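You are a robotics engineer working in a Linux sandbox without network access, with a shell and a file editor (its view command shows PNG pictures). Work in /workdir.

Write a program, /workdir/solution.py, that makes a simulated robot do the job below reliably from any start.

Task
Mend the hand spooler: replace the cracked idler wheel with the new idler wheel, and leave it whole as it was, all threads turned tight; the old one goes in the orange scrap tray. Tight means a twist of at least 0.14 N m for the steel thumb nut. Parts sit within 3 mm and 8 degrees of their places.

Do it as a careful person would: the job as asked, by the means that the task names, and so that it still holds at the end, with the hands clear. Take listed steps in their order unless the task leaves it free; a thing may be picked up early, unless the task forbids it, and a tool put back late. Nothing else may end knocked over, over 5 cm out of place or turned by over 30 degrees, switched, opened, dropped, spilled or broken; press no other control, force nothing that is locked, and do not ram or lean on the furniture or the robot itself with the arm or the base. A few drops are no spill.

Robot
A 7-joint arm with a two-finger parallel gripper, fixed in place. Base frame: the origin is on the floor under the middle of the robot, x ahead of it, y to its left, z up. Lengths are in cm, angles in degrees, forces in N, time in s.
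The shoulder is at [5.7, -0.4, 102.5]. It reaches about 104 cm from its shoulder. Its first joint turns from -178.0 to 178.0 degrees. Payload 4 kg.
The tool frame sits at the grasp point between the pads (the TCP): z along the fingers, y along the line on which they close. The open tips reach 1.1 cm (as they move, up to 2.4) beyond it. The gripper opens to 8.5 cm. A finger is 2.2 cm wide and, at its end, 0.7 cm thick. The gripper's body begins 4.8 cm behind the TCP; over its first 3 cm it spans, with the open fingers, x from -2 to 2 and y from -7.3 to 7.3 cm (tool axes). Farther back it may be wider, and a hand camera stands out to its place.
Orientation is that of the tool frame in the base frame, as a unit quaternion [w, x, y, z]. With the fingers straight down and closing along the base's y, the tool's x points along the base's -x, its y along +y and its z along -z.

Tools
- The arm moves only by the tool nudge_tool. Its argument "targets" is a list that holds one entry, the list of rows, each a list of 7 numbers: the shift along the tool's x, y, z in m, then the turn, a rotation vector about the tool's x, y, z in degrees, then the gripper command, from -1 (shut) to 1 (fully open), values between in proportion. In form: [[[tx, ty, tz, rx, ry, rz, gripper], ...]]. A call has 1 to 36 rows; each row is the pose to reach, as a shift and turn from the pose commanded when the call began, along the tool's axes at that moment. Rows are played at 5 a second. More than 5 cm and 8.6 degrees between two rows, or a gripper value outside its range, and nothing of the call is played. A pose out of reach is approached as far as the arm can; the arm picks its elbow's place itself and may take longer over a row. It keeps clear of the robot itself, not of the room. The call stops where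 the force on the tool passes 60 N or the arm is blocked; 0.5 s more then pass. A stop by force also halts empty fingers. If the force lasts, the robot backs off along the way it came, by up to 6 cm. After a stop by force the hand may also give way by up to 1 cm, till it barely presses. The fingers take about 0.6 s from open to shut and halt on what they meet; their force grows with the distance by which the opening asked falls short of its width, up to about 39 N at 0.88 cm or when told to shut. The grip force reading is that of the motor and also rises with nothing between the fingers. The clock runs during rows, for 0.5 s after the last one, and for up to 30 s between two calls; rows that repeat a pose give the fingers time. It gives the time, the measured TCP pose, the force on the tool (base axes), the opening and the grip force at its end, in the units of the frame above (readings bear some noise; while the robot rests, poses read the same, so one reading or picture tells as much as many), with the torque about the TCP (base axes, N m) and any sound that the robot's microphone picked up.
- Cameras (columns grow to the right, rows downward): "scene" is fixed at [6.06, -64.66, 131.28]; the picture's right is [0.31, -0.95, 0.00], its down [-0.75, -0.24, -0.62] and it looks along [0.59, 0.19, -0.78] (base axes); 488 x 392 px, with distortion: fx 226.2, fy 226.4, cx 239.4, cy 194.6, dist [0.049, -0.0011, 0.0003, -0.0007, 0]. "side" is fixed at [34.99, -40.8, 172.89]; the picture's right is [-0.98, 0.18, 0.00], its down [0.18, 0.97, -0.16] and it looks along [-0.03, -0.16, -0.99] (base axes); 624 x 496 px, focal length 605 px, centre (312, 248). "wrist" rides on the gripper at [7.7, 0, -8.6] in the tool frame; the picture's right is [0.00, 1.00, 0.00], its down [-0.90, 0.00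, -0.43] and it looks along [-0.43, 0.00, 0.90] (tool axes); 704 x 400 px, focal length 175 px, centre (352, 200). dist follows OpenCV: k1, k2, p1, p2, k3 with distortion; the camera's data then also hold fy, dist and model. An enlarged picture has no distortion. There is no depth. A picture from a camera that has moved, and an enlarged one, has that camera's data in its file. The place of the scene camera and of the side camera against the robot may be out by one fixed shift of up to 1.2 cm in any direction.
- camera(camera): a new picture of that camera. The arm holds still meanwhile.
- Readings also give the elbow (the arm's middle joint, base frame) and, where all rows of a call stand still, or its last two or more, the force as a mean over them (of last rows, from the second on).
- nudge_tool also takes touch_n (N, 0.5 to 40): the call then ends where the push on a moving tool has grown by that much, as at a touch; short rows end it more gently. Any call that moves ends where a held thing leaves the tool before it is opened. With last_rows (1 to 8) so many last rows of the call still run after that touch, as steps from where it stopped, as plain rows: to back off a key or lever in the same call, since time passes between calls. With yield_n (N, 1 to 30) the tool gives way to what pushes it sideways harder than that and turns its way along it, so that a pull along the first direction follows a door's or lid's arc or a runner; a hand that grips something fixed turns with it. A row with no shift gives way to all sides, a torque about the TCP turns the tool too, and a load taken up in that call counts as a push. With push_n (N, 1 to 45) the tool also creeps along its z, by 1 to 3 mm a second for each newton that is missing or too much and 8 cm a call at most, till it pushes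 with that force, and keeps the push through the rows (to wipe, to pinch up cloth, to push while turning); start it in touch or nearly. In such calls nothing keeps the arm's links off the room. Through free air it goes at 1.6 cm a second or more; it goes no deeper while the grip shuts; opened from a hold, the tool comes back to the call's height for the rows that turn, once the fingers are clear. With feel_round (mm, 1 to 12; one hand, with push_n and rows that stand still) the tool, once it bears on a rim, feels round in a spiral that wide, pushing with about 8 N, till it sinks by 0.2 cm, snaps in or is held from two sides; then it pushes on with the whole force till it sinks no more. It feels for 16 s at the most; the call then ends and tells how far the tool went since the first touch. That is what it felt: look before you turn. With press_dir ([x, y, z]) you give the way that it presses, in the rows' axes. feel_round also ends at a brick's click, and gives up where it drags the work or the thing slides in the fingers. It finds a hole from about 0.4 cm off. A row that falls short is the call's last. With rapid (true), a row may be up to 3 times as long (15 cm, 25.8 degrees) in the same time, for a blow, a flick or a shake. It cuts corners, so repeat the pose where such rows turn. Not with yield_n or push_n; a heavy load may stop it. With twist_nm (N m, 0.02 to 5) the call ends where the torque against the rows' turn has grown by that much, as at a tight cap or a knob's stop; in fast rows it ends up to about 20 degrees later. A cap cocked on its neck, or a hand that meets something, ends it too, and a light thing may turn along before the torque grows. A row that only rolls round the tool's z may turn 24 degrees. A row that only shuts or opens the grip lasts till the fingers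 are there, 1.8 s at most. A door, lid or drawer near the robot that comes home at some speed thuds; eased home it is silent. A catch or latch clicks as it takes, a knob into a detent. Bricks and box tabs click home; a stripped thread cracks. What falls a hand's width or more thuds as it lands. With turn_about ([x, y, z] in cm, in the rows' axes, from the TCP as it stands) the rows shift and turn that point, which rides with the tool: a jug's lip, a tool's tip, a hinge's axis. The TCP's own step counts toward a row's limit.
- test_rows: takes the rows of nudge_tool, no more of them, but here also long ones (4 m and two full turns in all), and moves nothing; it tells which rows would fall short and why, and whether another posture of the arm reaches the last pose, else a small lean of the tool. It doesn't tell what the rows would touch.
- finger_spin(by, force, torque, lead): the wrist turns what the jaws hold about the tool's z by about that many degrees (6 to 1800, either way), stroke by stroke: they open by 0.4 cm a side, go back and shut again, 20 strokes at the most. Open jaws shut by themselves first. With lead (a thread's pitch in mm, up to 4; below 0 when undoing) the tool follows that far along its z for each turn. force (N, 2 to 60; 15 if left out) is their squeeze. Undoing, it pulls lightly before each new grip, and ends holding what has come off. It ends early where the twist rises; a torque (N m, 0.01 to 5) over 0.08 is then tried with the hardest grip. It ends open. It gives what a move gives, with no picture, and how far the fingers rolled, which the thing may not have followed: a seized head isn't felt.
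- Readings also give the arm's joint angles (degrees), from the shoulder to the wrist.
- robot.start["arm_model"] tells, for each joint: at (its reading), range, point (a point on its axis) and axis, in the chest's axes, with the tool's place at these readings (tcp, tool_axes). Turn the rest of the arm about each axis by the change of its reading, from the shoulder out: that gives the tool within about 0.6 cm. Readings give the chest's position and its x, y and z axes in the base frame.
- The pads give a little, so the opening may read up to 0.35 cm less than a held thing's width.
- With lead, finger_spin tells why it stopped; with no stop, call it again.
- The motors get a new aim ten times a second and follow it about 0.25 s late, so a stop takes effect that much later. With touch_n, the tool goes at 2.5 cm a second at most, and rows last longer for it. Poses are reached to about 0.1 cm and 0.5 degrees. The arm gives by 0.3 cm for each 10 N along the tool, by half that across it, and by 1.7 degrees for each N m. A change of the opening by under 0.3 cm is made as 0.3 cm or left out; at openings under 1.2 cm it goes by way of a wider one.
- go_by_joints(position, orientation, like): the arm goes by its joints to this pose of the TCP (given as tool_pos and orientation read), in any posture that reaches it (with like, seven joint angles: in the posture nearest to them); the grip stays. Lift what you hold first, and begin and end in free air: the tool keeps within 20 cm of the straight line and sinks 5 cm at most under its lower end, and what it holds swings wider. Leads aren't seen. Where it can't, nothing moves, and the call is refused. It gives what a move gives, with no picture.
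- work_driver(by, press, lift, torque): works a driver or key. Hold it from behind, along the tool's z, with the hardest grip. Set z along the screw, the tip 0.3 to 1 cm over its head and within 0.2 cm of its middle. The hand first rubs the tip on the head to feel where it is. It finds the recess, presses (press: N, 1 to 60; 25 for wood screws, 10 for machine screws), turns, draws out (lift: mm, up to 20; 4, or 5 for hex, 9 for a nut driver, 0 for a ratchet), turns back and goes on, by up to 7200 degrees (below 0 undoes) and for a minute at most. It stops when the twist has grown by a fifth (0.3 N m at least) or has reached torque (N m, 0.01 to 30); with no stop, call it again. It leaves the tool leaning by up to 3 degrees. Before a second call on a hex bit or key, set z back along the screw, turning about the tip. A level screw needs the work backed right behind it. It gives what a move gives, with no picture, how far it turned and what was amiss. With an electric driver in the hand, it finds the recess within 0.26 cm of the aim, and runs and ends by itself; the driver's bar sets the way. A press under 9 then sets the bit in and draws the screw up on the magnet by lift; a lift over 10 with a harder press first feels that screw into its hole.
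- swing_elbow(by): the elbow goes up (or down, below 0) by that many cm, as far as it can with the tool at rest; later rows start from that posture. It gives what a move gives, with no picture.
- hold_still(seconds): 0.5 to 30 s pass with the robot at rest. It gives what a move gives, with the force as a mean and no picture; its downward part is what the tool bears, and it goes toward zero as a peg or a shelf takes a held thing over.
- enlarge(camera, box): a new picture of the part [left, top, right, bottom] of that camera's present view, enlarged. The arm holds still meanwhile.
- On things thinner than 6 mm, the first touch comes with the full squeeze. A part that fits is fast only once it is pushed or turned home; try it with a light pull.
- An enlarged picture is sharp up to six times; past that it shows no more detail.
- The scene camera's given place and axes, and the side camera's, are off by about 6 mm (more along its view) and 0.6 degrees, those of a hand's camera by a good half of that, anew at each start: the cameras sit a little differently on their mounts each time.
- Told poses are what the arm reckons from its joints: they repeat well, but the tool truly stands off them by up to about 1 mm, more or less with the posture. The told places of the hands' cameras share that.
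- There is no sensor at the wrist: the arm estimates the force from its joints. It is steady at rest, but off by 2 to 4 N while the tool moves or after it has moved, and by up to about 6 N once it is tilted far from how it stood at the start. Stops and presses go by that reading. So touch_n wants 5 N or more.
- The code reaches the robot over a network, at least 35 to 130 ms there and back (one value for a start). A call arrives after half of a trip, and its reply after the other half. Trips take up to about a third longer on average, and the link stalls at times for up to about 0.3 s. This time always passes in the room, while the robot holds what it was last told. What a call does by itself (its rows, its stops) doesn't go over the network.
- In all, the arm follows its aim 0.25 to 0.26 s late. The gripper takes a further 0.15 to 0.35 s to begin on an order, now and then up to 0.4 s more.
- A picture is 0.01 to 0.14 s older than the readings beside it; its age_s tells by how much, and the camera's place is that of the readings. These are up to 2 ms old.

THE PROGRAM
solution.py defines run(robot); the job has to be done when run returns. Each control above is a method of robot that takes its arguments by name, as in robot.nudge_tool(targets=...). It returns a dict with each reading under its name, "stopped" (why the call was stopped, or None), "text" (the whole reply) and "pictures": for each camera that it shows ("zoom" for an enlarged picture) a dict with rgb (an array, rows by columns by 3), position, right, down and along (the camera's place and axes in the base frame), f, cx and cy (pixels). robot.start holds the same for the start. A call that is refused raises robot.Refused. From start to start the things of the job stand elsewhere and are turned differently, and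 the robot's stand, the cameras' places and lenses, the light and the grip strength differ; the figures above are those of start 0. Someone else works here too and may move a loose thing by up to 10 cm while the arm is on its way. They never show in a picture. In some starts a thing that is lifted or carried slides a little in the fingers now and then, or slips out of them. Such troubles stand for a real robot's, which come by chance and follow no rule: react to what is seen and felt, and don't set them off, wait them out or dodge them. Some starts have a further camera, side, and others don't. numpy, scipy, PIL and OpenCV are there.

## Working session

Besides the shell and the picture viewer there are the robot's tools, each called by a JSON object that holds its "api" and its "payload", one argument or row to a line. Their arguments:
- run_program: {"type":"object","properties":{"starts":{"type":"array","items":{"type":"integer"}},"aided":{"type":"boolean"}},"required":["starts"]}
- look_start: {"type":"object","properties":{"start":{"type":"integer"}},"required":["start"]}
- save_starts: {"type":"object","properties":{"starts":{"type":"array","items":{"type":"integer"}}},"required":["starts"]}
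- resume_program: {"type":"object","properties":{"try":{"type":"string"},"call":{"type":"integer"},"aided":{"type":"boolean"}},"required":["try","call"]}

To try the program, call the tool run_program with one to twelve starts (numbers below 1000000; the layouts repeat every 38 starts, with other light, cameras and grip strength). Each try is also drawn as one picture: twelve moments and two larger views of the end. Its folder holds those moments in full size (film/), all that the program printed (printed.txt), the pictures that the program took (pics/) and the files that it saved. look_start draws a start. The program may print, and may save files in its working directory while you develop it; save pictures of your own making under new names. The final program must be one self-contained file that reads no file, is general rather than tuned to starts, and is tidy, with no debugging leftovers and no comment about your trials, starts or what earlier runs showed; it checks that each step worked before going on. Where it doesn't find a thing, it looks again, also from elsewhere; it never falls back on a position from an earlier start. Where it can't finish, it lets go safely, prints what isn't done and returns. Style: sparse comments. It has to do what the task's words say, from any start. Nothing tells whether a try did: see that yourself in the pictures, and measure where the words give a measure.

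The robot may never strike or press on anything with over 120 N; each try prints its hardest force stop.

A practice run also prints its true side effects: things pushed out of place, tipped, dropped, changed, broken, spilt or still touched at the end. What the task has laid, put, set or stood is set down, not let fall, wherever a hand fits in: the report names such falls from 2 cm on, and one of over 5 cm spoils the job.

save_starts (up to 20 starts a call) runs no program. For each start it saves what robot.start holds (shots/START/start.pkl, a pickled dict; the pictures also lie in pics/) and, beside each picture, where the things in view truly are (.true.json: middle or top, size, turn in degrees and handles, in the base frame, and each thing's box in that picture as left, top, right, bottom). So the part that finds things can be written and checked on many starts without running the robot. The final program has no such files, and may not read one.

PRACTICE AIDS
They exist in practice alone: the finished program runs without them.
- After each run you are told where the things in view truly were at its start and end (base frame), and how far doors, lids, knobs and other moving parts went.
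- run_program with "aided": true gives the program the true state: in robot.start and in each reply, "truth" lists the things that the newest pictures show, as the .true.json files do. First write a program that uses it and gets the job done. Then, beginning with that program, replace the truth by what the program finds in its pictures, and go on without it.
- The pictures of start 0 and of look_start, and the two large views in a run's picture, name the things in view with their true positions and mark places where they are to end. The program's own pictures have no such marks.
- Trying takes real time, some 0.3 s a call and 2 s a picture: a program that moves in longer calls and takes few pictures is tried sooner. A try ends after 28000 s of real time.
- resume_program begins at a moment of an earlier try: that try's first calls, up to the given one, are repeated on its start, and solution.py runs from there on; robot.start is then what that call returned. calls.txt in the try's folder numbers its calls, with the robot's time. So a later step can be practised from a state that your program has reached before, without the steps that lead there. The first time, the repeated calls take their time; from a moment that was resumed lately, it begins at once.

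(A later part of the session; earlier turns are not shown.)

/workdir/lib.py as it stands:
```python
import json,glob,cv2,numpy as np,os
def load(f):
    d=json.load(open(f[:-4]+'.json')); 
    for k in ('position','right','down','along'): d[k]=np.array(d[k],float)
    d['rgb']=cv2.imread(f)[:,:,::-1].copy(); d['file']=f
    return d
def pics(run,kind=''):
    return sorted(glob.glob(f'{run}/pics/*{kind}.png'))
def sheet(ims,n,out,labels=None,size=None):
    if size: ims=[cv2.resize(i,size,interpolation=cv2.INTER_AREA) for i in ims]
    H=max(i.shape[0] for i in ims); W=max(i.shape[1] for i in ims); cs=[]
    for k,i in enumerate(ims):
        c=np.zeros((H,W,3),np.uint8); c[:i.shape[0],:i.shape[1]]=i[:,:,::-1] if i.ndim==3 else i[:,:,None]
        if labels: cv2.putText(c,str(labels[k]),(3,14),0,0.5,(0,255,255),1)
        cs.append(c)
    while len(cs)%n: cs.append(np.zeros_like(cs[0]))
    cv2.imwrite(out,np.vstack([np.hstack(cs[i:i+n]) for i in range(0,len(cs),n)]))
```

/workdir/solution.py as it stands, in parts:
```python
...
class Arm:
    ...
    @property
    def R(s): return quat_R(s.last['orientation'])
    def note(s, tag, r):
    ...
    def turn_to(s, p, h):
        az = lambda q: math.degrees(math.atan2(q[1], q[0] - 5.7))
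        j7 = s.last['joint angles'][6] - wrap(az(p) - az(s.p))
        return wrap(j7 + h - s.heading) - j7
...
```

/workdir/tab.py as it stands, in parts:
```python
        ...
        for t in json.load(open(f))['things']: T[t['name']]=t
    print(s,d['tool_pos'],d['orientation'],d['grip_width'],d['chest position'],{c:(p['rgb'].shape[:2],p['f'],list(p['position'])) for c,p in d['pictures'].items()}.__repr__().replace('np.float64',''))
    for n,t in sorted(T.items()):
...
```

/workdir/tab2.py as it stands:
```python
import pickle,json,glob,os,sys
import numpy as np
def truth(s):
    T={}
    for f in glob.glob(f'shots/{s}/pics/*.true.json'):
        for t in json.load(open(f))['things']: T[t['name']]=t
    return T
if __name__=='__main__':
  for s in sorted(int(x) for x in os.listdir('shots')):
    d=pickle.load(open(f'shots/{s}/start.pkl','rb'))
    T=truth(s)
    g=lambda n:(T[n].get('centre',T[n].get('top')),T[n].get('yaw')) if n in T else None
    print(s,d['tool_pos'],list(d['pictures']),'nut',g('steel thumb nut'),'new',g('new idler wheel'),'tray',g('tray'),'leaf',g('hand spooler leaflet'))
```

View /workdir/v/a.png

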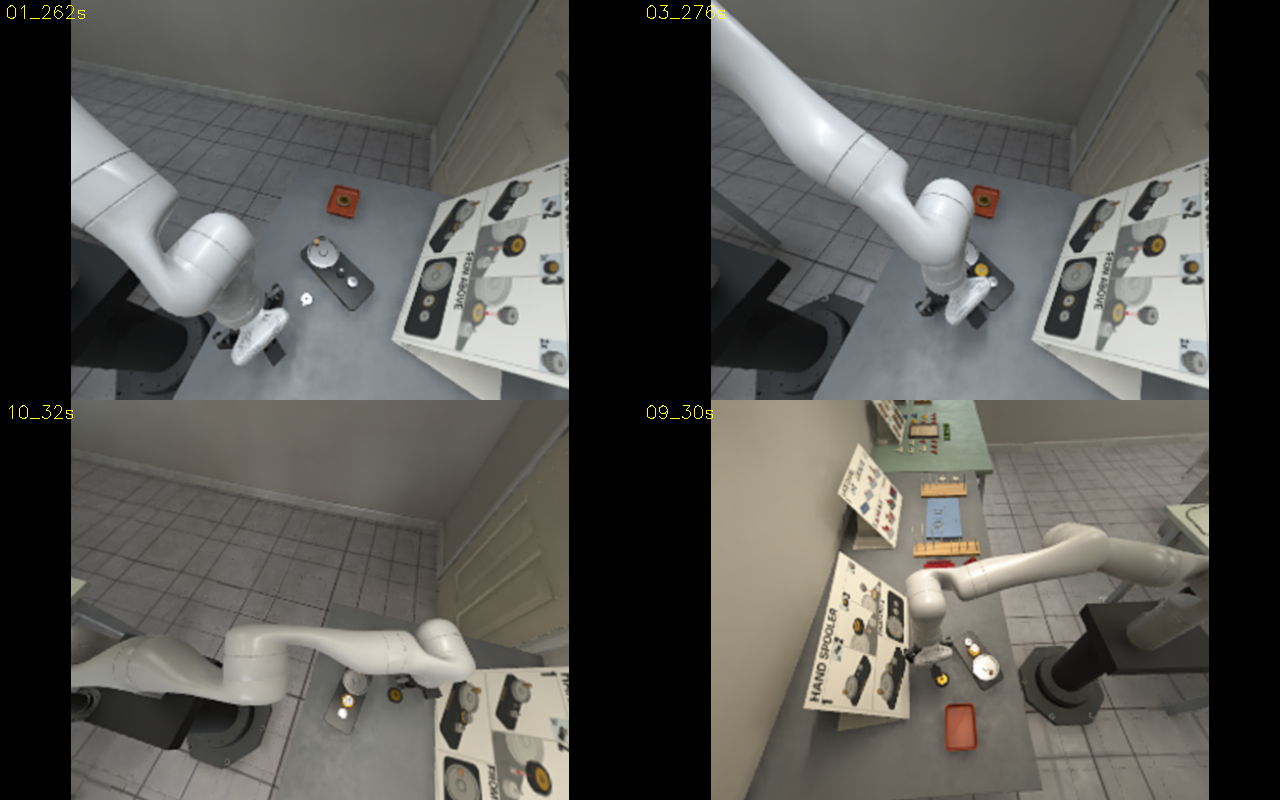

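```bash
mkdir -p /workdir/dev && cd /workdir && cat > dev/main.py <<'EOF'
"""Mend the hand spooler: thumb nut off, cracked idler into the tray, new idler on, nut tight.

Lengths are in cm, angles in degrees. A part's place is the middle of its upper face.
"""
import math
from collections import namedtuple

import cv2
import numpy as np
from scipy.optimize import least_squares
from scipy.spatial.transform import Rotation as Rot

Part = namedtuple('Part', 'name rims width height opening')
Face = namedtuple('Face', 'centre normal score')

NUT = Part('thumb nut', (0.325, 1.145), 2.5, 1.67, 3.8)
OLD = Part('cracked wheel', (0.46, 1.5), 4.4, 1.2, 5.7)
NEW = Part('new wheel', (0.46, 1.5), 4.4, 1.2, 5.7)

CRANK_RIMS, PULLEY_RIMS = (3.47, 3.92), (1.16,)
CRANK_TO_STUD, CRANK_TO_PULLEY = 6.25, 9.75
DECK = 4.0                  # upper faces of the spooler's wheels, over the table
NUT_SEAT = 5.77             # upper face of the tight nut, over the table
THREAD = 0.6
TRAY_SIZE, TRAY_RIM, TRAY_FLOOR = (11.0, 8.5), 2.0, 0.4
TABLE_HEIGHTS = (74, 71, 77, 68, 80, 65, 83)

TIPS = 2.4                  # shut fingertips, beyond the TCP
HAND, REACH = 31.0, 71.3    # TCP to wrist; shoulder to wrist
ROLL_LIMIT = 162
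CARRY = 11.3                # TCP over the table: clears the crank's handle
UP = np.array([0.0, 0.0, 1.0])
LEVEL = np.zeros(3)


class Unfinished(Exception):
    """The job can't go on."""


class Again(Exception):
    """This attempt at a step failed; another may work."""


def wrap(angle):
    return (angle + 180) % 360 - 180


def unit(angle):
    return np.array([math.cos(math.radians(angle)), math.sin(math.radians(angle)), 0.0])


def bearing(vector):
    return math.degrees(math.atan2(vector[1], vector[0]))


def apart(a, b):
    return math.hypot(a[0] - b[0], a[1] - b[1])


def at_height(point, z):
    return np.array([point[0], point[1], z])


def turned(rotation):
    return Rot.from_rotvec(rotation, degrees=True).as_matrix()


def tilt_between(a, b):
    axis = np.cross(a, b)
    size = np.linalg.norm(axis)
    return axis * math.degrees(math.atan2(size, a @ b)) / max(size, 1e-9)


def tool_axes(heading, lean=LEVEL):
    """Fingers down, the camera's side towards heading, then leant by a rotation vector."""
    return turned(lean) @ np.array([unit(heading), unit(heading - 90), -UP]).T


# ---------------------------------------------------------------- pictures

class View:
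    def __init__(self, picture, mount=np.zeros(6)):
        self.rgb = np.asarray(picture['rgb'], np.float32)
        self.told = (np.array(picture['position'], float),
                     np.array([picture['right'], picture['down'], picture['along']], float).T)
        self.f, self.middle = picture['f'], np.array([picture['cx'], picture['cy']]) - 0.5
        self.correct(mount)

    def correct(self, mount):
        eye, axes = self.told
        self.eye, self.axes = eye + axes @ mount[:3], axes @ turned(mount[3:])

    def pixel(self, points):
        d = (points - self.eye) @ self.axes
        return self.middle + self.f * d[..., :2] / np.maximum(d[..., 2:], 1e-3)

    def hit(self, pixels, point, normal=UP):
        xy = (pixels - self.middle) / self.f
        rays = np.concatenate([xy, np.ones_like(xy[..., :1])], -1) @ self.axes.T
        return self.eye + rays * ((point - self.eye) @ normal / (rays @ normal))[..., None]

    def grain(self, point):
        return np.linalg.norm(point - self.eye) / self.f

    def sees(self, points, rows=1.0):
        height, width = self.rgb.shape[:2]
        uv = self.pixel(points)
        return ((uv > 2) & (uv < [width - 3, rows * height - 3])).all(-1)

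    def sample(self, points):
        uv = np.clip(self.pixel(points), -9, 9999).astype(np.float32)
        return cv2.remap(self.rgb, uv[..., 0], uv[..., 1], cv2.INTER_LINEAR, borderMode=cv2.BORDER_REPLICATE)


def plane_axes(normal):
    return turned(tilt_between(UP, normal)).T[:2]


def plane_grid(centre, half, step, normal=UP):
    ticks = np.arange(-round(half / step), round(half / step) + 1) * step
    return centre + np.stack(np.meshgrid(ticks, ticks), -1) @ plane_axes(normal)


def spokes(normal, count=72):
    angles = np.linspace(0, 2 * np.pi, count, endpoint=False)
    return np.stack([np.cos(angles), np.sin(angles)], -1) @ plane_axes(normal)


def edge_field(view, grid):
    """The directions of edges on a plane as doubled angles, whatever their contrast."""
    image = cv2.GaussianBlur(np.log(view.sample(grid) + 25), (0, 0), 1.0)
    gx, gy = cv2.Sobel(image, -1, 1, 0, scale=0.125), cv2.Sobel(image, -1, 0, 1, scale=0.125)
    xx, yy, xy = (gx * gx).sum(2), (gy * gy).sum(2), (gx * gy).sum(2)
    weight = view.sees(grid) / (xx + yy + 0.025 ** 2)
    return (xx - yy) * weight, 2 * xy * weight


def ring_score(field, radii, step):
    """For each cell, how well rings of these radii round it follow the edges: 1 at best."""
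    size = int(max(radii) / step + 3)
    y, x = np.mgrid[-size:size + 1, -size:size + 1]
    rings = [np.exp(-0.5 * ((np.hypot(x, y) - r / step) / 0.7) ** 2) for r in radii]
    weight, twice = np.mean([ring / ring.sum() for ring in rings], 0), 2 * np.arctan2(y, x)
    return sum(cv2.filter2D(f, -1, (weight * k).astype(np.float32), borderType=cv2.BORDER_CONSTANT)
               for f, k in zip(field, (np.cos(twice), np.sin(twice))))


def peaks(score, least, gap, most):
    score, found = score.copy(), []
    while len(found) < most and score.max() >= least:
        row, column = np.unravel_index(score.argmax(), score.shape)
        found.append((row, column))
        cv2.circle(score, (int(column), int(row)), int(gap), -1, -1)
    return found


def rim_pixels(view, centre, normal, radius, window):
    """The edge nearest to a circle along each spoke, within window pixels."""
    out, grain = spokes(normal), view.grain(centre)
    ticks = np.arange(-2 * window - 7, 2 * window + 8) / 2
    lines = centre + out[:, None] * (radius + ticks * grain)[None, :, None]
    aside = np.cross(normal, out)[:, None] * grain
    profile = cv2.GaussianBlur(sum(view.sample(lines + k * aside) for k in range(-2, 3)) / 5, (9, 1), 2.0)
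    slope = np.linalg.norm(np.gradient(profile, axis=1), axis=2)
    crest = (slope >= np.roll(slope, 1, 1)) & (slope > np.roll(slope, -1, 1)) & (np.abs(ticks) <= window)
    merit = np.sqrt(slope) * crest * np.exp(-(ticks / window) ** 2)
    rows, best = np.arange(len(out)), np.clip(merit.argmax(1), 1, len(ticks) - 2)
    a, b, c = (slope[rows, best + k] for k in (-1, 0, 1))
    offset = ticks[best] + 0.25 * (a - c) / np.minimum(a - 2 * b + c, -1e-6)
    return view.pixel(centre + out * (radius + offset * grain)[:, None])[(merit.max(1) > 0) & (b > 0.8)]


def misfit(view, rims, radii, centre, normal=UP):
    gaps = [np.linalg.norm(view.hit(p, centre, normal) - centre, axis=1) - r for p, r in zip(rims, radii)]
    return np.concatenate(gaps) / view.grain(centre)


def fit_face(view, centre, radii, normal=UP, tilts=False):
    """Place (and tilt) of a face with concentric rims; its score is the share of the rims seen."""
    for window in (6, 4, 3):
        rims = [rim_pixels(view, centre, normal, r, window) for r in radii]
        if sum(map(len, rims)) < 24:
            return Face(centre, normal, 0.0)
        across = plane_axes(normal)

        def pose(x):
            return centre + x[:3], turned(10 * x[3:] @ across) @ normal if tilts else normal

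        fit = least_squares(lambda x: misfit(view, rims, radii, *pose(x)), np.zeros(5 if tilts else 3),
                            loss='cauchy', f_scale=0.6, max_nfev=40)
        if np.abs(fit.x).max() > 3:
            return Face(centre, normal, 0.0)
        centre, normal = pose(fit.x)
    return Face(centre, normal, (np.abs(fit.fun) < 1.1).sum() / (72 * len(radii)))


def seek_face(view, guess, radii, half, lifts=(0,), normals=(UP,)):
    """The likeliest such face within half of the guess, at any of these heights and tilts."""
    step, best = max(0.045, 1.5 * view.grain(guess)), Face(guess, UP, -1.0)
    for lift in lifts:
        middle = view.hit(view.pixel(guess), guess + lift * UP)
        for normal in normals:
            grid = plane_grid(middle, half + max(radii) + 0.2, step, normal)
            score = ring_score(edge_field(view, grid), radii, step)
            score[np.linalg.norm(grid - middle, axis=2) > half] = -1
            cell = np.unravel_index(score.argmax(), score.shape)
            if score[cell] > best.score:
                best = Face(grid[cell], normal, score[cell])
    return best


def tints(rgb, view):
    """Redness and yellowness against the picture's grey."""
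    grey = np.median(np.diff(np.log(view.rgb[::4, ::4] + 5)).reshape(-1, 2), 0)
    return np.moveaxis(grey - np.diff(np.log(rgb + 5)), -1, 0)


def is_wheel(view, face, part):
    """Both wheels have a brass hub; the cracked one has a brown tyre, the new one a black."""
    hub, tyre = (np.median(view.sample(face.centre + spokes(face.normal)[None] * r)[0], 0) for r in (1.2, 1.8))
    brown = tints(tyre, view).sum() > 0.4
    dbg('tyre', hub, tyre, tints(tyre, view).sum()) #D
    return hub[0] > 1.15 * tyre[0] and brown == (part is OLD)


def find_tray(view, table):
    """Middle of the tray's floor and the bearing of its long side."""
    red, yellow = tints(cv2.GaussianBlur(view.rgb, (0, 0), 1.0), view)
    mask = ((red > 0.42) & (yellow > 0.08) & (yellow < 0.9 * red + 0.1)).astype(np.uint8)
    found = []
    for outline in cv2.findContours(mask, cv2.RETR_EXTERNAL, cv2.CHAIN_APPROX_NONE)[0]:
        if len(outline) < 30:
            continue
        rim = view.hit(outline[:, 0], (table + TRAY_RIM) * UP)[:, :2].astype(np.float32)
        middle, (a, b), angle = cv2.minAreaRect(rim)
        wrong = abs(max(a, b) - TRAY_SIZE[0]) + abs(min(a, b) - TRAY_SIZE[1])
        if wrong < 4 and cv2.contourArea(rim) > 0.75 * a * b:
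            found.append((wrong, at_height(middle, table + TRAY_FLOOR), angle if a > b else angle + 90))
    return min(found, key=lambda f: f[0])[1:] if found else None


def spooler_spots(view, table, step=0.15):
    """Where a crank and a pulley seem to be, the likeliest first."""
    grid = plane_grid(at_height(view.eye, table + DECK), 48, step)
    field = edge_field(view, grid)
    crank, pulley = ring_score(field, CRANK_RIMS, step), ring_score(field, PULLEY_RIMS, step)
    idler = ring_score(field, (2.2,), step)
    pulley, idler = (cv2.dilate(s, np.ones((3, 3))) for s in (pulley, idler))
    ways, spots = spokes(UP, 360), []
    for row, column in peaks(crank, 0.28, 3 / step, 6):
        def around(score, distance):
            uv = ([column, row] + ways[None, :, :2] * distance / step).astype(np.float32)
            return cv2.remap(score, uv[..., 0], uv[..., 1], cv2.INTER_LINEAR)[0]

        score = around(pulley, CRANK_TO_PULLEY) + around(idler, CRANK_TO_STUD)
        spots.append((crank[row, column] + 0.5 * score.max(), grid[row, column]))
    return [spot for score, spot in sorted(spots, key=lambda s: -s[0]) if score > 0.5]


def part_spots(view, part, table, step=0.12):
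    grid = plane_grid(at_height(view.eye, table + part.height), 42, step)
    radii = (part.width / 2 - 0.05, part.rims[0]) if part is NUT else (part.width / 2, *part.rims)
    score = ring_score(edge_field(view, grid), radii, step)
    return [grid[cell] for cell in peaks(score, 0.35, 2.5 / step, 5)]


def clutter(views, grid):
    """0 on bare table, 1 on anything else, 0.5 where unseen; later pictures go over earlier ones."""
    result = np.full(grid.shape[:2], 0.5, np.float32)
    for view in views:
        seen = view.sees(grid, rows=0.53)
        if seen.mean() < 0.1:
            continue
        image = cv2.GaussianBlur(np.log(view.sample(grid) + 15), (0, 0), 1.0)
        odd = image - np.median(image[seen], 0)
        edges = np.abs(image - cv2.GaussianBlur(image, (0, 0), 2.5)).mean(2)
        busy = (np.abs(odd.mean(2)) > 0.5) | (np.ptp(odd, axis=2) > 0.25) | (edges > 0.025)
        result[seen] = busy[seen]
    return result


def fit_mount(views, top, height_known):
    """How the hand camera truly sits, and where the nut is, from several views of its face."""
    holes = []
    for view in views:
        face = seek_face(view, top, NUT.rims, 2.0, lifts=(-0.6, 0, 0.6))
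        face = fit_face(view, face.centre, NUT.rims)
        dbg('hole', face) #D
        if face.score > 0.3:
            holes.append((view, view.pixel(face.centre)))
    if len(holes) < len(views) - 1:
        raise Again('the nut was not seen from all sides')
    spread = np.r_[[0.5] * 3, [0.35] * 3, 10, 10, 1e-3 if height_known else 10]

    def by_holes(x):
        errors = [x / spread]
        for view, hole in holes:
            view.correct(x[:6])
            errors.append((view.hit(hole, top + x[6:]) - top - x[6:])[:2] / 0.015)
        return np.concatenate(errors)

    def by_rims(x):
        errors = [x / spread] * 25
        for (view, _), pixels in zip(holes, rims):
            view.correct(x[:6])
            errors.append(misfit(view, pixels, NUT.rims, top + x[6:]) / 0.6)
        return np.concatenate(errors)

    scale = np.minimum(spread, 1)
    x = least_squares(by_holes, np.zeros(9), loss='soft_l1', x_scale=scale).x
    for window in (4, 3):
        by_holes(x)
        rims = [[rim_pixels(view, top + x[6:], UP, r, window) for r in NUT.rims] for view, _ in holes]
        x = least_squares(by_rims, x, loss='cauchy', x_scale=scale).x
    dbg('mount', x, np.abs(by_holes(x)[9:]).max()) #D
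    if np.median(np.abs(by_holes(x)[9:])) > 3:
        raise Again('the views of the nut disagree')
    return x[:6], top + x[6:]


# ---------------------------------------------------------------- arm

class Arm:
    def __init__(self, robot):
        self.robot, self.jaws, self.load = robot, 1.0, None
        self.read(robot.start)
        joints = np.array(robot.start['arm_model']['point']) + robot.start['chest position']
        self.shoulder = at_height(joints[0], joints[1][2])
        self.mount = np.zeros(6)
        self.first = View(robot.start['pictures']['wrist']), self.position, self.axes

    def read(self, reply):
        w, x, y, z = reply['orientation']
        self.reply, self.position = reply, np.array(reply['tool_pos'], float)
        self.axes = Rot.from_quat([x, y, z, w]).as_matrix()
        self.lean = tilt_between(-UP, self.axes[:, 2])
        self.heading = bearing(turned(-self.lean) @ self.axes[:, 0])
        return reply['stopped']

    def azimuth(self, position):
        return bearing(position - self.shoulder)

    def roll(self, position, heading):
        """The last joint's angle at that pose."""
        swing = wrap(self.azimuth(position) - self.azimuth(self.position))
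        return wrap(self.reply['joint angles'][6] - swing + heading - self.heading)

    def overreach(self, position, axes):
        return np.linalg.norm(position - HAND * axes[:, 2] - self.shoulder) - REACH

    def least_lean(self, position):
        outward = unit(self.azimuth(position) - 90)
        for angle in np.arange(0, 40, 0.5):
            if self.overreach(position, tool_axes(0, angle * outward)) < 0:
                return angle * outward
        raise Unfinished('a place is out of reach')

    def holds(self, part):
        return abs(self.reply['grip_width'] - part.width) < 0.35 and self.jaws < -0.9

    def play(self, rows, **options):
        rows = [[*map(float, row), self.jaws] for row in rows]
        stopped = self.read(self.robot.nudge_tool(targets=[rows], **options))
        trace(self, options) #D
        if self.load and not self.holds(self.load):
            name, self.load = self.load.name, None
            raise Again(f'the {name} slipped out of the fingers')
        return stopped

    def move(self, position, heading=None, lean=None, step=4.0, **options):
        """A straight move; true if a touch that was asked for ended it."""
        heading = self.heading if heading is None else heading
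        lean = self.least_lean(position) if lean is None else lean
        while True:
            turn = np.clip(self.roll(position, heading), -ROLL_LIMIT, ROLL_LIMIT) - self.roll(position, self.heading)
            if abs(wrap(heading - self.heading)) < 3 and apart(position, self.position) < 1:
                turn = wrap(heading - self.heading)
            else:
                swing = wrap(self.azimuth(position) - self.azimuth(self.position))
                turn += self.roll(position, self.heading) - self.reply['joint angles'][6] + swing
            shift, tip = position - self.position, lean - self.lean
            count = math.ceil(max(1, np.linalg.norm(shift) / step, (abs(turn) + np.linalg.norm(tip)) / 7))
            rows = []
            for share in np.arange(1, min(count, 24) + 1) / count:
                axes = tool_axes(self.heading + share * turn, self.lean + share * tip)
                rows.append([*(share * shift @ self.axes / 100),
                             *Rot.from_matrix(self.axes.T @ axes).as_rotvec(degrees=True)])
            stopped = self.play(rows + rows[-1:] * (0 if options else 2), **options)
            if stopped and not options:
                raise Again(f'the arm was stopped: {stopped}')
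            if stopped or count <= 24:
                return bool(stopped)

    def trim(self, position, heading=None, lean=None):
        for _ in range(4):
            self.move(position, heading, lean)
            if apart(position, self.position) < 0.04:
                break

    def lower(self, position, lean=None, step=0.2, touch=6.0, early=0.5):
        """Go down gently. A touch more than early above the aim counts only if it holds again."""
        for _ in range(5):
            before = self.position[2]
            if not self.move(position, lean=lean, step=step, touch_n=touch):
                return False
            if self.position[2] - position[2] < early or before - self.position[2] < 0.08:
                break
        return True

    def rise(self, z):
        if self.position[2] < z - 0.2:
            position = at_height(self.position, z)
            reachable = self.overreach(position, self.axes) < 0
            self.move(position, lean=self.lean if reachable else None, step=2.0)

    def open(self, width):
        self.load, self.jaws = None, width / 4.25 - 1
        self.play([[0] * 6] * 2)

    def shut(self):
        self.jaws = -1.0
        self.play([[0] * 6] * 3)

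    def spin(self, **options):
        stopped = self.read(self.robot.finger_spin(**options))
        trace(self, options) #D
        width = self.reply['grip_width']
        self.jaws = -1.0 if self.reply['finger_force'] > 8 else width / 4.25 - 1
        return stopped or ''

    def look(self):
        return View(self.robot.camera(camera='wrist')['pictures']['wrist'], self.mount)

    def zoom(self, point, radius):
        view, position, axes = self.first
        view.correct(self.mount)
        point = position + axes @ ((point - self.position) @ self.axes)
        height, width = view.rgb.shape[:2]
        half = np.clip(radius / view.grain(point), 34, height / 2)
        u, v = np.clip(view.pixel(point), half, [width - half, height - half])
        reply = self.robot.enlarge(camera='wrist', box=[float(x) for x in (u - half, v - half, u + half, v + half)])
        return View(reply['pictures']['zoom'], self.mount)


# ---------------------------------------------------------------- job

class Job:
    def __init__(self, robot):
        self.robot, self.arm = robot, Arm(robot)
        self.table = TABLE_HEIGHTS[0]
        self.views, self.places = [], {}
        self.stud = self.axis = self.pulley = self.tray = None

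    # Looking

    def look(self):
        self.views.append(self.arm.look())
        return self.views[-1]

    def sweep(self, azimuth):
        """Pictures of the bench from above, spreading out from that azimuth."""
        arm = self.arm
        for radius, height in ((36, 29), (48, 31)):
            for offset in (0, -25, 25, -50, 50, -75, 75, -105, 105):
                way = azimuth + offset
                goal = at_height(arm.shoulder + radius * unit(way), self.table + height)
                arm.rise(self.table + 16)
                while abs(swing := wrap(way - arm.azimuth(arm.position))) > 45:
                    between = arm.azimuth(arm.position) + math.copysign(40, swing)
                    arm.move(at_height(arm.shoulder + 42 * unit(between), goal[2]), between, 22 * unit(between - 90))
                arm.move(goal, way, 22 * unit(way - 90))
                yield self.look()

    def sight(self, part, guess, half=1.5, lifts=(0,)):
        """The part's upper face, if it lies about level near the guess."""
        view = self.arm.zoom(guess, half + part.width / 2)
        face = seek_face(view, guess, part.rims, half, lifts)
        dbg('seek', part.name, face) #D
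        if face.score < 0.3:
            return None
        face = fit_face(view, face.centre, part.rims)
        dbg('fit', face) #D
        if face.score < 0.4 or not (part is NUT or is_wheel(view, face, part)):
            return None
        return face.centre

    def sight_spooler(self, view, table):
        for spot in spooler_spots(view, table)[:3]:
            close = self.arm.zoom(spot, 12)
            crank = seek_face(close, spot, CRANK_RIMS, 1.0, lifts=(-1.5, -0.75, 0, 0.75, 1.5))
            crank = fit_face(close, crank.centre, CRANK_RIMS)
            dbg('crank', crank) #D
            if crank.score < 0.5:
                continue
            step = 0.07
            grid = plane_grid(crank.centre, 12, step)
            score = ring_score(edge_field(close, grid), PULLEY_RIMS, step)
            score[np.abs(np.linalg.norm(grid - crank.centre, axis=2) - CRANK_TO_PULLEY) > 0.35] = -1
            cell = np.unravel_index(score.argmax(), score.shape)
            dbg('pulley', grid[cell], score[cell]) #D
            if score[cell] > 0.4:
                self.axis, self.pulley = bearing(grid[cell] - crank.centre), grid[cell]
                self.stud = crank.centre + CRANK_TO_STUD * unit(self.axis)
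                return True
        return False

    def sight_loose(self, view, part):
        for spot in part_spots(view, part, self.table):
            if part is NUT and apart(spot, self.pulley) < 2:
                continue
            place = self.sight(part, spot, 1.2, lifts=(-1.5, 0, 1.5, 3, 4.5))
            if place is not None and -1 < place[2] - self.table < 8:
                self.places[part] = place
                return True
        return False

    def survey(self):
        arm = self.arm
        hints = [find_tray(View(picture), self.table) for picture in self.robot.start['pictures'].values()]
        hint = next((tray[0] for tray in hints if tray), arm.position)
        for count, view in enumerate(self.sweep(arm.azimuth(hint))):
            if self.stud is None and any(self.sight_spooler(view, z) for z in TABLE_HEIGHTS[:1 if count < 3 else None]):
                self.table = self.stud[2] - DECK
            self.tray = find_tray(view, self.table) or self.tray
            if self.stud is not None and NEW not in self.places:
                self.sight_loose(view, NEW)
            if count and self.tray and NEW in self.places:
                return
        raise Unfinished('the spooler, the new wheel or the tray was not found')

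    def search(self, sighted, near):
        """Look from higher up, then from elsewhere, until sighted(view) is true."""
        arm = self.arm
        arm.rise(self.table + CARRY)
        for offset in (0, 110, -110):
            heading = arm.azimuth(near) + offset
            inward = min(max(apart(near, arm.shoulder) - 58, 0), 14) * unit(arm.azimuth(near))
            arm.move(at_height(near - inward - 5 * unit(heading), self.table + 19), heading)
            if sighted(self.look()):
                return
        if not any(sighted(view) for view in self.sweep(arm.azimuth(near))):
            raise Unfinished('a thing was not found again')

    def find(self, part):
        """Come over a part that lies somewhere, and return its place."""
        for _ in range(4):
            guess = self.places[part]
            self.travel(at_height(guess, self.table + CARRY + 1))
            place = self.sight(part, guess, 2.5, lifts=(-0.5, 0, 0.5))
            if place is not None:
                self.places[part] = place
                return place
            self.search(lambda view: self.sight_loose(view, part), guess)
        raise Unfinished(f'the {part.name} was not found')

    def in_hand(self):
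        """The held part's face in the tool's frame."""
        arm, part = self.arm, self.arm.load
        guess = arm.position + 1.2 * arm.axes[:, 2]
        view = arm.zoom(guess, 2.5)
        normals = [arm.axes @ turned([0, tilt, 0]) @ -UP for tilt in range(-32, 33, 8)]
        face = seek_face(view, guess, part.rims, 1.5, (-0.4, 0, 0.4), normals)
        face = fit_face(view, face.centre, part.rims, face.normal, tilts=True)
        face = Face((face.centre - arm.position) @ arm.axes, face.normal @ arm.axes, face.score)
        dbg('in hand', face.centre, tilt_between(-UP, face.normal), face.score) #D
        return face if face.score > 0.4 else None

    def clutter(self, centre, half, step=0.25):
        for view in self.views:
            view.correct(self.arm.mount)
        grid = plane_grid(at_height(centre, self.table), half, step)
        return clutter(self.views, grid), grid

    def free_spot(self):
        """A patch of bare table near the spooler."""
        busy, grid = self.clutter(self.stud, 24)
        room = 0.25 * cv2.distanceTransform(np.pad(busy == 0, 1).astype(np.uint8), cv2.DIST_L2, 5)[1:-1, 1:-1]
        for place in self.places.values():
            room = np.minimum(room, np.linalg.norm((grid - place)[..., :2], axis=2) - 4)
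        radius = np.linalg.norm((grid - self.arm.shoulder)[..., :2], axis=2)
        merit = np.minimum(room, 6.5) - 0.15 * np.linalg.norm((grid - self.stud)[..., :2], axis=2)
        merit[(radius < 36) | (radius > 67)] = -np.inf
        cell = np.unravel_index(merit.argmax(), merit.shape)
        dbg('free', grid[cell], room[cell]) #D
        show('free', busy, cell) #D
        if room[cell] < 2.8:
            raise Unfinished('there is no free place on the table')
        return grid[cell]

    def best_heading(self, place, part, headings=range(0, 360, 10)):
        """The heading at which fingers, knuckles and camera keep farthest from other things."""
        arm = self.arm
        busy, grid = self.clutter(place, 14)
        busy = cv2.GaussianBlur(busy, (0, 0), 3)
        tip = part.opening / 2 + 1
        outline = np.array([(x, y, weight) for side in (-1, 1) for x, y, weight in (
            (0, side * tip, 3), (0, side * (tip + 1.5), 1.5), (0, side * 7.5, 1),
            (5, side * 4, 0.4), (8, side * 2, 0.5), (10.5, side, 0.5))])
        lean = arm.least_lean(at_height(place, self.table + 3))

        def cost(heading):
            offsets = outline[:, :2] @ [unit(heading)[:2], unit(heading + 90)[:2]]
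            columns, rows = np.rint((offsets + 14) / 0.25).astype(int).T
            roll = abs(arm.roll(place, heading))
            return (busy[rows, columns] @ outline[:, 2] + 0.6 * abs(lean @ unit(heading))
                    + 0.002 * abs(wrap(heading - arm.heading)) + 100 * (roll > ROLL_LIMIT - 4))

        dbg('heading', min(headings, key=cost), cost(min(headings, key=cost))) #D
        return min(headings, key=cost)

    def spooler_heading(self):
        """Fingers across the row of wheels, the camera on the pulley's side."""
        return min((self.axis + k for k in (0, 8, -8, 16, -16, 24, -24)),
                   key=lambda heading: max(abs(self.arm.roll(self.stud, heading)), ROLL_LIMIT - 6))

    # Handling

    def travel(self, position, heading=None, lean=None):
        arm = self.arm
        high = max(position[2], self.table + CARRY)
        arm.rise(self.table + CARRY)
        arm.move(at_height(position, high), heading, lean)
        if high > position[2]:
            arm.move(position, lean=lean, step=2.5)

    def grasp(self, part, place, depth):
        """From over the part: shut on it with the fingertips that far under its upper face."""
        arm = self.arm
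        arm.open(part.opening)
        arm.move(place + (TIPS + 1.0) * UP, step=2.5)
        seen = self.sight(part, place)
        if seen is None or apart(seen, place) > 0.6:
            raise Again(f'the {part.name} is no longer where it was')
        lean = arm.least_lean(seen + TIPS * UP)
        axes = tool_axes(arm.heading, lean)
        reach = TIPS if part is NUT else TIPS - 0.2
        goal = seen - (reach - depth - 1.1 * np.linalg.norm(lean) / 57.3) * axes[:, 2]
        arm.trim(goal - 2.2 * axes[:, 2], lean=lean)
        if arm.lower(goal, lean, step=0.5, touch=8.0, early=0.15) and arm.position[2] > goal[2] + 0.25:
            raise Again(f'the fingers met something at the {part.name}')
        arm.shut()
        if not arm.holds(part):
            arm.open(part.opening)
            raise Again(f'the fingers missed the {part.name}')
        arm.load = part

    def pick(self, part):
        place = self.find(part)
        self.look()
        on_stud = apart(place, self.stud) < 1
        heading = self.spooler_heading() if on_stud else self.best_heading(place, part)
        self.travel(at_height(place, self.table + CARRY), heading)
        self.grasp(part, place, 1.3 if part is NUT else 1.6 if on_stud else 1.08)
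        if on_stud:
            self.arm.move(self.arm.position + 2.6 * UP, step=0.6)
        self.arm.rise(self.table + CARRY)

    def pose_for(self, held, place, heading):
        """TCP and lean that bring the held part level to that place."""
        lean = tilt_between(tool_axes(heading) @ held.normal, UP)
        if np.linalg.norm(lean) < 1.0:
            lean = LEVEL
        return place - tool_axes(heading, lean) @ held.centre, lean

    def set_down(self, floor, heading):
        arm, part = self.arm, self.arm.load
        place = self.places[part] = floor + part.height * UP
        self.travel(at_height(floor, self.table + CARRY), heading)
        arm.move(place + 3.5 * UP, step=2.5)
        held = self.in_hand() or Face(1.2 * UP, -UP, 0)
        goal, lean = self.pose_for(held, place, arm.heading)
        if arm.overreach(goal + UP, tool_axes(arm.heading, lean)) > 0:
            lean = arm.least_lean(goal + 2 * UP)
            goal = place - tool_axes(arm.heading, lean) @ held.centre
        arm.move(goal + 1.3 * UP, lean=lean)
        if not arm.lower(goal - 0.5 * UP, lean, early=0.8):
            dbg('no touch') #D
            arm.rise(self.table + CARRY)
            raise Again(f'nothing bore the {part.name}')
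        dbg('set down', arm.position - goal) #D
        arm.open(part.opening - 0.4)
        arm.rise(arm.position[2] + 3)

    def park(self):
        part = self.arm.load
        spot = self.free_spot()
        self.set_down(spot, self.best_heading(spot, part))

    def fetch(self, part, heading):
        """Bring a part over the stud, held squarely, and return how it sits in the hand."""
        arm = self.arm
        if arm.load is not part:
            self.pick(part)
        held = self.in_hand()
        if not held or np.linalg.norm(tilt_between(held.normal, -UP)) > 3 or abs(held.centre[0]) > 0.5:
            self.park()
            raise Again(f'the {part.name} sat askew in the fingers')
        self.places[part] = self.stud
        self.travel(at_height(self.stud, self.table + CARRY), heading)
        return self.in_hand() or held

    def over_nut(self, heading=None):
        """Centre the open hand on the nut on the stud; returns the nut's height over its seat."""
        arm = self.arm
        place = self.sight(NUT, self.places[NUT], 0.8)
        if place is None:
            raise Again('the nut is not on the stud')
        self.places[NUT] = place
        arm.trim(place + 1.15 * UP, heading, LEVEL)
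        dbg('nut at', place - self.stud, place[2] - self.table - NUT_SEAT) #D
        return place[2] - self.table - NUT_SEAT

    # Steps

    def measure(self):
        """Calibrate the hand camera on the nut, and feel the nut's height."""
        arm = self.arm
        guess, way = at_height(self.stud, self.table + NUT_SEAT), arm.azimuth(self.stud)
        arm.open(5.0)
        self.travel(guess + 8.2 * UP, way)
        top = self.sight(NUT, guess, 2.5, lifts=(-1.2, -0.6, 0, 0.6, 1.2))
        if top is None:
            self.search(lambda view: self.sight_spooler(view, self.table), self.stud)
            raise Again('the nut was not seen on the spooler')
        views = []
        for turn, height in ((0, 4), (80, 4), (80, 8), (-80, 8), (-80, 4)):
            arm.move(top + height * UP, way + turn)
            views.append(arm.zoom(top, 3))
        arm.mount, top = fit_mount(views, top, False)
        arm.shut()
        arm.move(top + (TIPS + 1.2) * UP)
        if not arm.lower(top + (TIPS - 1.5) * UP, step=0.15, early=0):
            raise Again('the nut was not felt')
        felt = arm.position[2] - TIPS
        arm.rise(felt + 4)
        dbg('felt', felt, top) #D
        arm.mount, top = fit_mount(views, at_height(top, felt), True)
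        self.table, self.places[NUT] = top[2] - NUT_SEAT, top
        self.stud = self.places[OLD] = at_height(top, self.table + DECK)
        self.pulley = self.stud + (CRANK_TO_PULLEY - CRANK_TO_STUD) * unit(self.axis)

    def unscrew(self):
        arm = self.arm
        arm.open(NUT.opening)
        self.travel(self.places[NUT] + 3.5 * UP, arm.azimuth(self.stud) - 60) if apart(arm.position, self.stud) > 1 else None
        for _ in range(14):
            self.over_nut()
            if 'come off' in arm.spin(by=-360, force=30, torque=0.6, lead=-1):
                arm.load = NUT
                arm.move(arm.position + 1.5 * UP, lean=arm.lean, step=0.5)
                return
        raise Unfinished('the nut does not come off')

    def put_nut_aside(self):
        if self.arm.load is NUT:
            self.park()
        if apart(self.find(NUT), self.stud) < 7:
            self.pick(NUT)
            self.park()

    def scrap_old_wheel(self):
        arm = self.arm
        if arm.load is not OLD:
            self.pick(OLD)

        def sighted(view):
            tray = find_tray(view, self.table)
            self.tray = tray or self.tray
            return tray is not None

        floor, side = self.tray
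        heading = self.best_heading(floor, OLD, [side + k + 90 * s for k in (-15, 0, 15) for s in (-1, 1)])
        self.places[OLD] = floor
        self.travel(at_height(floor - 5 * unit(heading), self.table + CARRY), heading)
        if not sighted(self.look()):
            self.search(sighted, floor)
        dbg('tray', floor, self.tray) #D
        floor, side = self.tray
        heading = self.best_heading(floor, OLD, [side + k + 90 * s for k in (-15, 0, 15) for s in (-1, 1)])
        self.set_down(floor, heading)
        offset = self.find(OLD) - floor
        dbg('in tray', offset) #D
        if abs(offset @ unit(side)) > 3.2 or abs(offset @ unit(side + 90)) > 1.9 or offset[2] > OLD.height + 0.6:
            raise Again('the cracked wheel does not lie in the tray')

    def fit_new_wheel(self):
        arm = self.arm
        held = self.fetch(NEW, self.spooler_heading())
        goal, lean = self.pose_for(held, self.stud, arm.heading)
        arm.move(goal + 3.5 * UP, lean=lean, step=2.5)
        arm.trim(goal + 2.5 * UP, lean=lean)
        arm.lower(goal - 0.3 * UP, lean)
        dbg('wheel down', arm.position - goal) #D
        if arm.position[2] > goal[2] + 0.2:
            arm.play([[0] * 6] * 3, push_n=8, feel_round=2.5)
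            dbg('wheel felt', arm.position - goal, arm.reply['text'][-300:]) #D
        if arm.position[2] > goal[2] + 1.5:
            arm.rise(self.table + CARRY)
            raise Again('the new wheel did not find the stud')
        arm.open(NEW.opening)
        arm.move(self.stud + 4.5 * UP, step=1.5)
        place = self.sight(NEW, self.stud, 0.8, lifts=(0, 0.6, 1.2))
        dbg('wheel at', None if place is None else place - self.stud) #D
        if place is None or np.linalg.norm(place - self.stud) > 0.2:
            raise Again('the new wheel is not home')

    def start_nut(self):
        arm = self.arm
        held = self.fetch(NUT, arm.azimuth(self.stud) + 140)
        place = at_height(self.stud, self.table + NUT_SEAT + THREAD)
        goal, lean = self.pose_for(held, place, arm.heading)
        arm.trim(goal + 0.8 * UP, lean=lean)
        if not arm.lower(goal - 0.4 * UP, lean, step=0.15, early=0.6):
            raise Again('the nut did not meet the stud')
        dbg('nut down', arm.position - goal) #D
        axis = -UP @ arm.axes
        arm.play([[0, 0, 0, *(axis * angle)] for angle in range(8, 265, 8)], push_n=5,
                 turn_about=[float(x) for x in held.centre])
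        dbg('nut turned', arm.position - goal) #D
        arm.open(NUT.opening)
        self.places[NUT] = place
        self.over_nut(arm.azimuth(self.stud))

    def tighten(self):
        arm = self.arm
        for _ in range(8):
            stopped = arm.spin(by=720, force=20, torque=0.2, lead=1)
            if self.over_nut() < 0.08 and 'twist' in stopped:
                break
        else:
            raise Unfinished('the nut does not run home')
        for _ in range(2):
            arm.shut()
            heading = arm.heading
            arm.play([[0, 0, 0, 0, 0, angle] for angle in range(3, 19, 3)] + [[0, 0, 0, 0, 0, 18]] * 4)
            loaded = arm.reply['moment'][2], arm.heading
            arm.open(NUT.opening)
            dbg('twist', wrap(loaded[1] - heading), loaded[0] - arm.reply['moment'][2], wrap(arm.heading - loaded[1])) #D

    def attempt(self, step, tries=6):
        for left in reversed(range(tries)):
            try:
                dbg('==', step.__name__) #D
                return step()
            except Again as trouble:
                dbg('AGAIN', trouble) #D
                if not left:
                    raise Unfinished(trouble) from None

    def withdraw(self):
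        arm = self.arm
        if arm.load:
            self.park()
        arm.open(max(arm.reply['grip_width'], NUT.opening))
        arm.rise(self.table + 15)


def run(robot):
    job = Job(robot)
    steps = [(job.survey, 'finding the parts'),
             (job.measure, 'measuring the spooler'),
             (job.unscrew, 'unscrewing the thumb nut'),
             (job.put_nut_aside, 'putting the nut aside'),
             (job.scrap_old_wheel, 'putting the cracked wheel in the tray'),
             (job.fit_new_wheel, 'fitting the new wheel'),
             (job.start_nut, 'putting the nut back on'),
             (job.tighten, 'tightening the nut')]
    try:
        while steps:
            job.attempt(steps[0][0])
            steps.pop(0)
    except (Unfinished, robot.Refused) as trouble:
        print(f'Stopped: {trouble}. Not done: {", ".join(name for _, name in steps)}.')
    try:
        job.withdraw()
    except (Again, Unfinished, robot.Refused) as trouble:
        print(f'The hand could not withdraw: {trouble}.')
    if not steps:
        print('The spooler is mended.')
EOF
cat > dev/debug.py <<'EOF'

np.set_printoptions(precision=2, suppress=True, linewidth=220)
_LOG = open('log.txt', 'w')
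_N = [0]
def _fmt(a):
    if isinstance(a, Face): return f'<{a.centre} {np.linalg.norm(tilt_between(UP, a.normal)):.1f}d q{a.score:.2f}>'
    if isinstance(a, (float, np.floating)): return f'{a:.2f}'
    return str(a)
def dbg(*a):
    s = ' '.join(map(_fmt, a)); _LOG.write(s + '\n'); _LOG.flush()
    if a[0] == 'AGAIN': print(s)
def trace(arm, options):
    r = arm.reply
    extra = [l for l in r['text'].split('\n') if 'reach' in l or 'sound' in l or 'heard' in l]
    T = r.get('truth') or []
    t = {x['name'][:5]: (x['centre'], x.get('yaw'), x.get('tilt')) for x in T if x['name'].startswith(('steel', 'new idler', 'cracked'))} if 0 else ''
    _LOG.write(f"      t{r['clock']} {arm.position} h{arm.heading:.1f} l{np.linalg.norm(arm.lean):.1f} j3 {r['joint angles'][2]:.0f} j7 {r['joint angles'][6]:.0f} w{r['grip_width']} F{r['force']} {options or ''} {(r['stopped'] or '')[:60]} {extra or ''} {t}\n"); _LOG.flush()
def show(name, busy, cell):
    im = np.repeat((busy * 255).astype(np.uint8)[..., None], 3, 2); cv2.circle(im, (int(cell[1]), int(cell[0])), 5, (0, 0, 255), -1)
    _N[0] += 1; cv2.imwrite(f'{name}{_N[0]}.png', im)
EOF
cat > build.py <<'EOF'
import sys,re
src=open('dev/main.py').read()
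if 'final' in sys.argv:
    src=''.join(l for l in src.splitlines(True) if not l.rstrip().endswith('#D'))
else:
    src+=open('dev/debug.py').read()
    for a in sys.argv[1:]: src+=open(a).read()
open('solution.py','w').write(src)
compile(src,'solution.py','exec')
EOF
python3 build.py && cat > t1.py <<'EOF'
import sys; sys.path.insert(0,'.')
from solution import *
import solution as S
from lib import *
from tab2 import truth
import time
miss=0
for s in range(48):
    T=truth(s); t=np.array(T['tray']['top']); out=[]
    for k in ('scene','side','wrist'):
        r=find_tray(View(load(f'shots/{s}/pics/000_{k}.png')),74)
        out.append(None if r is None else round(apart(r[0],t),1))
    for f in pics(f'runs/012_start{s}','wrist')[1:]:
        r=find_tray(View(load(f)),74)
        out.append(None if r is None else round(apart(r[0],t),1))
    print(s,*['-' if o is None else o for o in out],end=' | ')
EOF
python3 t1.py
```

```text
0 1.1 0.4 0.4 | 1 0.8 2.0 1.3 0.6 1.3 1.0 1.1 - - - - - - 0.9 | 2 1.6 0.8 0.4 0.4 0.6 0.6 0.6 - 0.6 - - - - 0.5 | 3 1.1 0.1 0.3 0.6 1.1 0.8 - - - - - - - 0.3 | 4 0.6 1.4 - | 5 3.0 0.9 1.1 0.2 0.6 0.5 0.7 4.0 0.8 - - - - 0.2 | 6 0.3 1.0 0.7 | 7 1.3 0.0 0.2 0.3 0.5 0.2 0.4 - - - - - - 0.3 | 8 0.8 1.6 2.7 0.5 1.4 0.9 1.3 - - - - - - 0.3 | 9 0.4 0.8 0.2 0.5 0.8 0.6 - 0.5 0.4 0.2 0.3 - - 0.3 | 10 1.1 1.1 0.6 0.5 0.4 0.4 0.3 - 0.6 - - - - 0.4 | 11 0.8 0.4 - 0.2 0.0 0.2 0.3 1.1 0.2 0.1 1.8 0.1 0.1 0.0 | 12 0.6 1.0 1.1 | 13 2.4 1.3 1.0 | 14 4.7 1.3 0.6 | 15 0.4 1.2 - | 16 1.4 1.1 0.1 | 17 1.9 1.3 0.9 | 18 4.3 1.8 1.2 | 19 2.3 0.2 0.1 | 20 2.9 0.8 0.6 0.5 0.7 0.8 0.9 0.6 0.5 0.8 0.9 - - 0.7 | 21 1.1 - 0.9 | 22 1.0 1.1 0.7 | 23 1.1 1.5 1.3 | 24 0.8 0.2 1.1 | 25 1.6 - 0.5 | 26 1.2 0.4 0.5 | 27 1.7 0.7 0.6 | 28 0.5 0.4 0.0 | 29 0.2 1.0 1.4 | 30 0.5 1.3 0.6 |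 31 4.7 0.8 - | 32 0.6 1.2 - | 33 1.6 1.1 - | 34 1.6 1.0 1.6 | 35 1.4 0.5 0.8 | 36 2.3 0.7 0.2 | 37 1.1 0.5 - | 38 0.4 0.7 - | 39 0.2 1.0 0.6 | 40 1.7 0.5 0.2 | 41 0.9 0.7 0.7 | 42 0.6 1.0 0.9 | 43 1.7 0.5 0.3 | 44 2.6 0.6 1.1 | 45 1.1 1.4 - | 46 0.7 0.5 0.6 | 47 0.3 1.1 - | 
```

```bash
cd /workdir && python3 - <<'EOF'
p='dev/main.py'; s=open(p).read()
def rep(a,b):
    global s
    assert s.count(a)==1,(s.count(a),a); s=s.replace(a,b)
rep('''    def roll(self, position, heading):
        """The last joint's angle at that pose."""
        swing = wrap(self.azimuth(position) - self.azimuth(self.position))
        return wrap(self.reply['joint angles'][6] - swing + heading - self.heading)
''','''    def roll(self, position, heading=None):
        """The last joint's angle at that pose."""
        roll = self.reply['joint angles'][6] - wrap(self.azimuth(position) - self.azimuth(self.position))
        return roll if heading is None else wrap(roll + heading - self.heading)
''')
rep('''        heading = self.heading if heading is None else heading
        lean = self.least''','''        lean = self.least''')
rep('''self.roll(position, self.heading)
            if abs(wrap(heading - self.heading)) < 3 and apart(position, self.position) < 1:
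                turn = wrap(heading - self.heading)
            else:
                swing = wrap(self.azimuth(position) - self.azimuth(self.position))
                turn += self.roll(position, self.heading) - self.reply['joint angles'][6] + swing
''','''self.roll(position)
''')
rep('''        self.travel(self.places[NUT] + 3.5 * UP, arm.azimuth(self.stud) - 60) if apart(arm.position, self.stud) > 1 else None
''','')
open(p,'w').write(s)
EOF
python3 build.py; cat > ed.py <<'EOF'
class E:
    def __init__(s,p='dev/main.py'): s.p=p; s.s=open(p).read()
    def rep(s,a,b):
        assert s.s.count(a)==1,(s.s.count(a),a); s.s=s.s.replace(a,b); open(s.p,'w').write(s.s)
    def between(s,a,b,new):
        i=s.s.index(a); j=s.s.index(b,i+1); s.s=s.s[:i]+new+s.s[j:]; open(s.p,'w').write(s.s)
EOF
```

```text
(no output)
```

{"api": "run_program", "payload": {
  "starts": [1]
}}

```text
start 1: the program ran to its end; ended at 362 s after 137 calls; force stops 0; side effects: none; picture: runs/013_start1/film.png
truly, at the start (base frame, cm): hand spooler middle [11.2, -57.1, 76.4], turned -152.0 degrees; new idler wheel middle [12.3, -72.2, 74.6], turned 48.0 degrees; steel thumb nut middle [9.6, -58.0, 78.9], turned -152.0 degrees; cracked idler wheel middle [9.6, -58.0, 77.4], turned -152.0 degrees; tray top [30.0, -63.7, 74.4], turned 180.0 degrees; crank wheel middle [15.3, -55.0, 77.4], turned to 0.0 degrees (shut 0.0, open 360.0); bobbin pulley middle [6.5, -59.6, 77.5], turned to 0.0 degrees (shut 0.0, open 360.0); orange scrap tray middle [30.0, -63.7, 75.0], turned 180.0 degrees
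truly, at the end (base frame, cm): hand spooler middle [11.2, -57.1, 76.4], turned -152.0 degrees; new idler wheel middle [12.3, -72.2, 74.6], turned 48.0 degrees; steel thumb nut middle [-3.5, -52.2, 74.8], turned 100.0 degrees; cracked idler wheel middle [9.6, -58.0, 77.4], turned -152.0 degrees; tray top [30.0, -63.7, 74.4], turned 180.0 degrees; bobbin pulley middle [6.5, -59.6, 77.5], turned to 0.0 degrees (shut 0.0, open 360.0); crank wheel middle [15.3, -55.0, 77.4], turned to 0.0 degrees (shut 0.0, open 360.0); orange scrap tray middle [30.0, -63.7, 75.0], turned 180.0 degrees; hand spooler leaflet middle [7.2, -89.3, 87.3], turned -175.0 degrees; lace spire middle [-29.0, -54.7, 78.9], turned 180.0 degrees; lace roof middle [-28.5, -68.7, 77.3], turned -90.0 degrees
truly, parts that move: crank wheel turns from 0 (shut) to 360 (open) degrees: 0 at the start, 0 to 0 on the way, 0 at the end; bobbin pulley turns from 0 (shut) to 360 (open) degrees: 0 at the start, 0 to 0 on the way, 0 at the end
AGAIN the cracked wheel is no longer where it was
AGAIN the cracked wheel is no longer where it was
AGAIN the cracked wheel is no longer where it was
AGAIN the cracked wheel is no longer where it was
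AGAIN the cracked wheel is no longer where it was
AGAIN the cracked wheel is no longer where it was
Stopped: the cracked wheel is no longer where it was. Not done: putting the cracked wheel in the tray, fitting the new wheel, putting the nut back on, tightening the nut.
```

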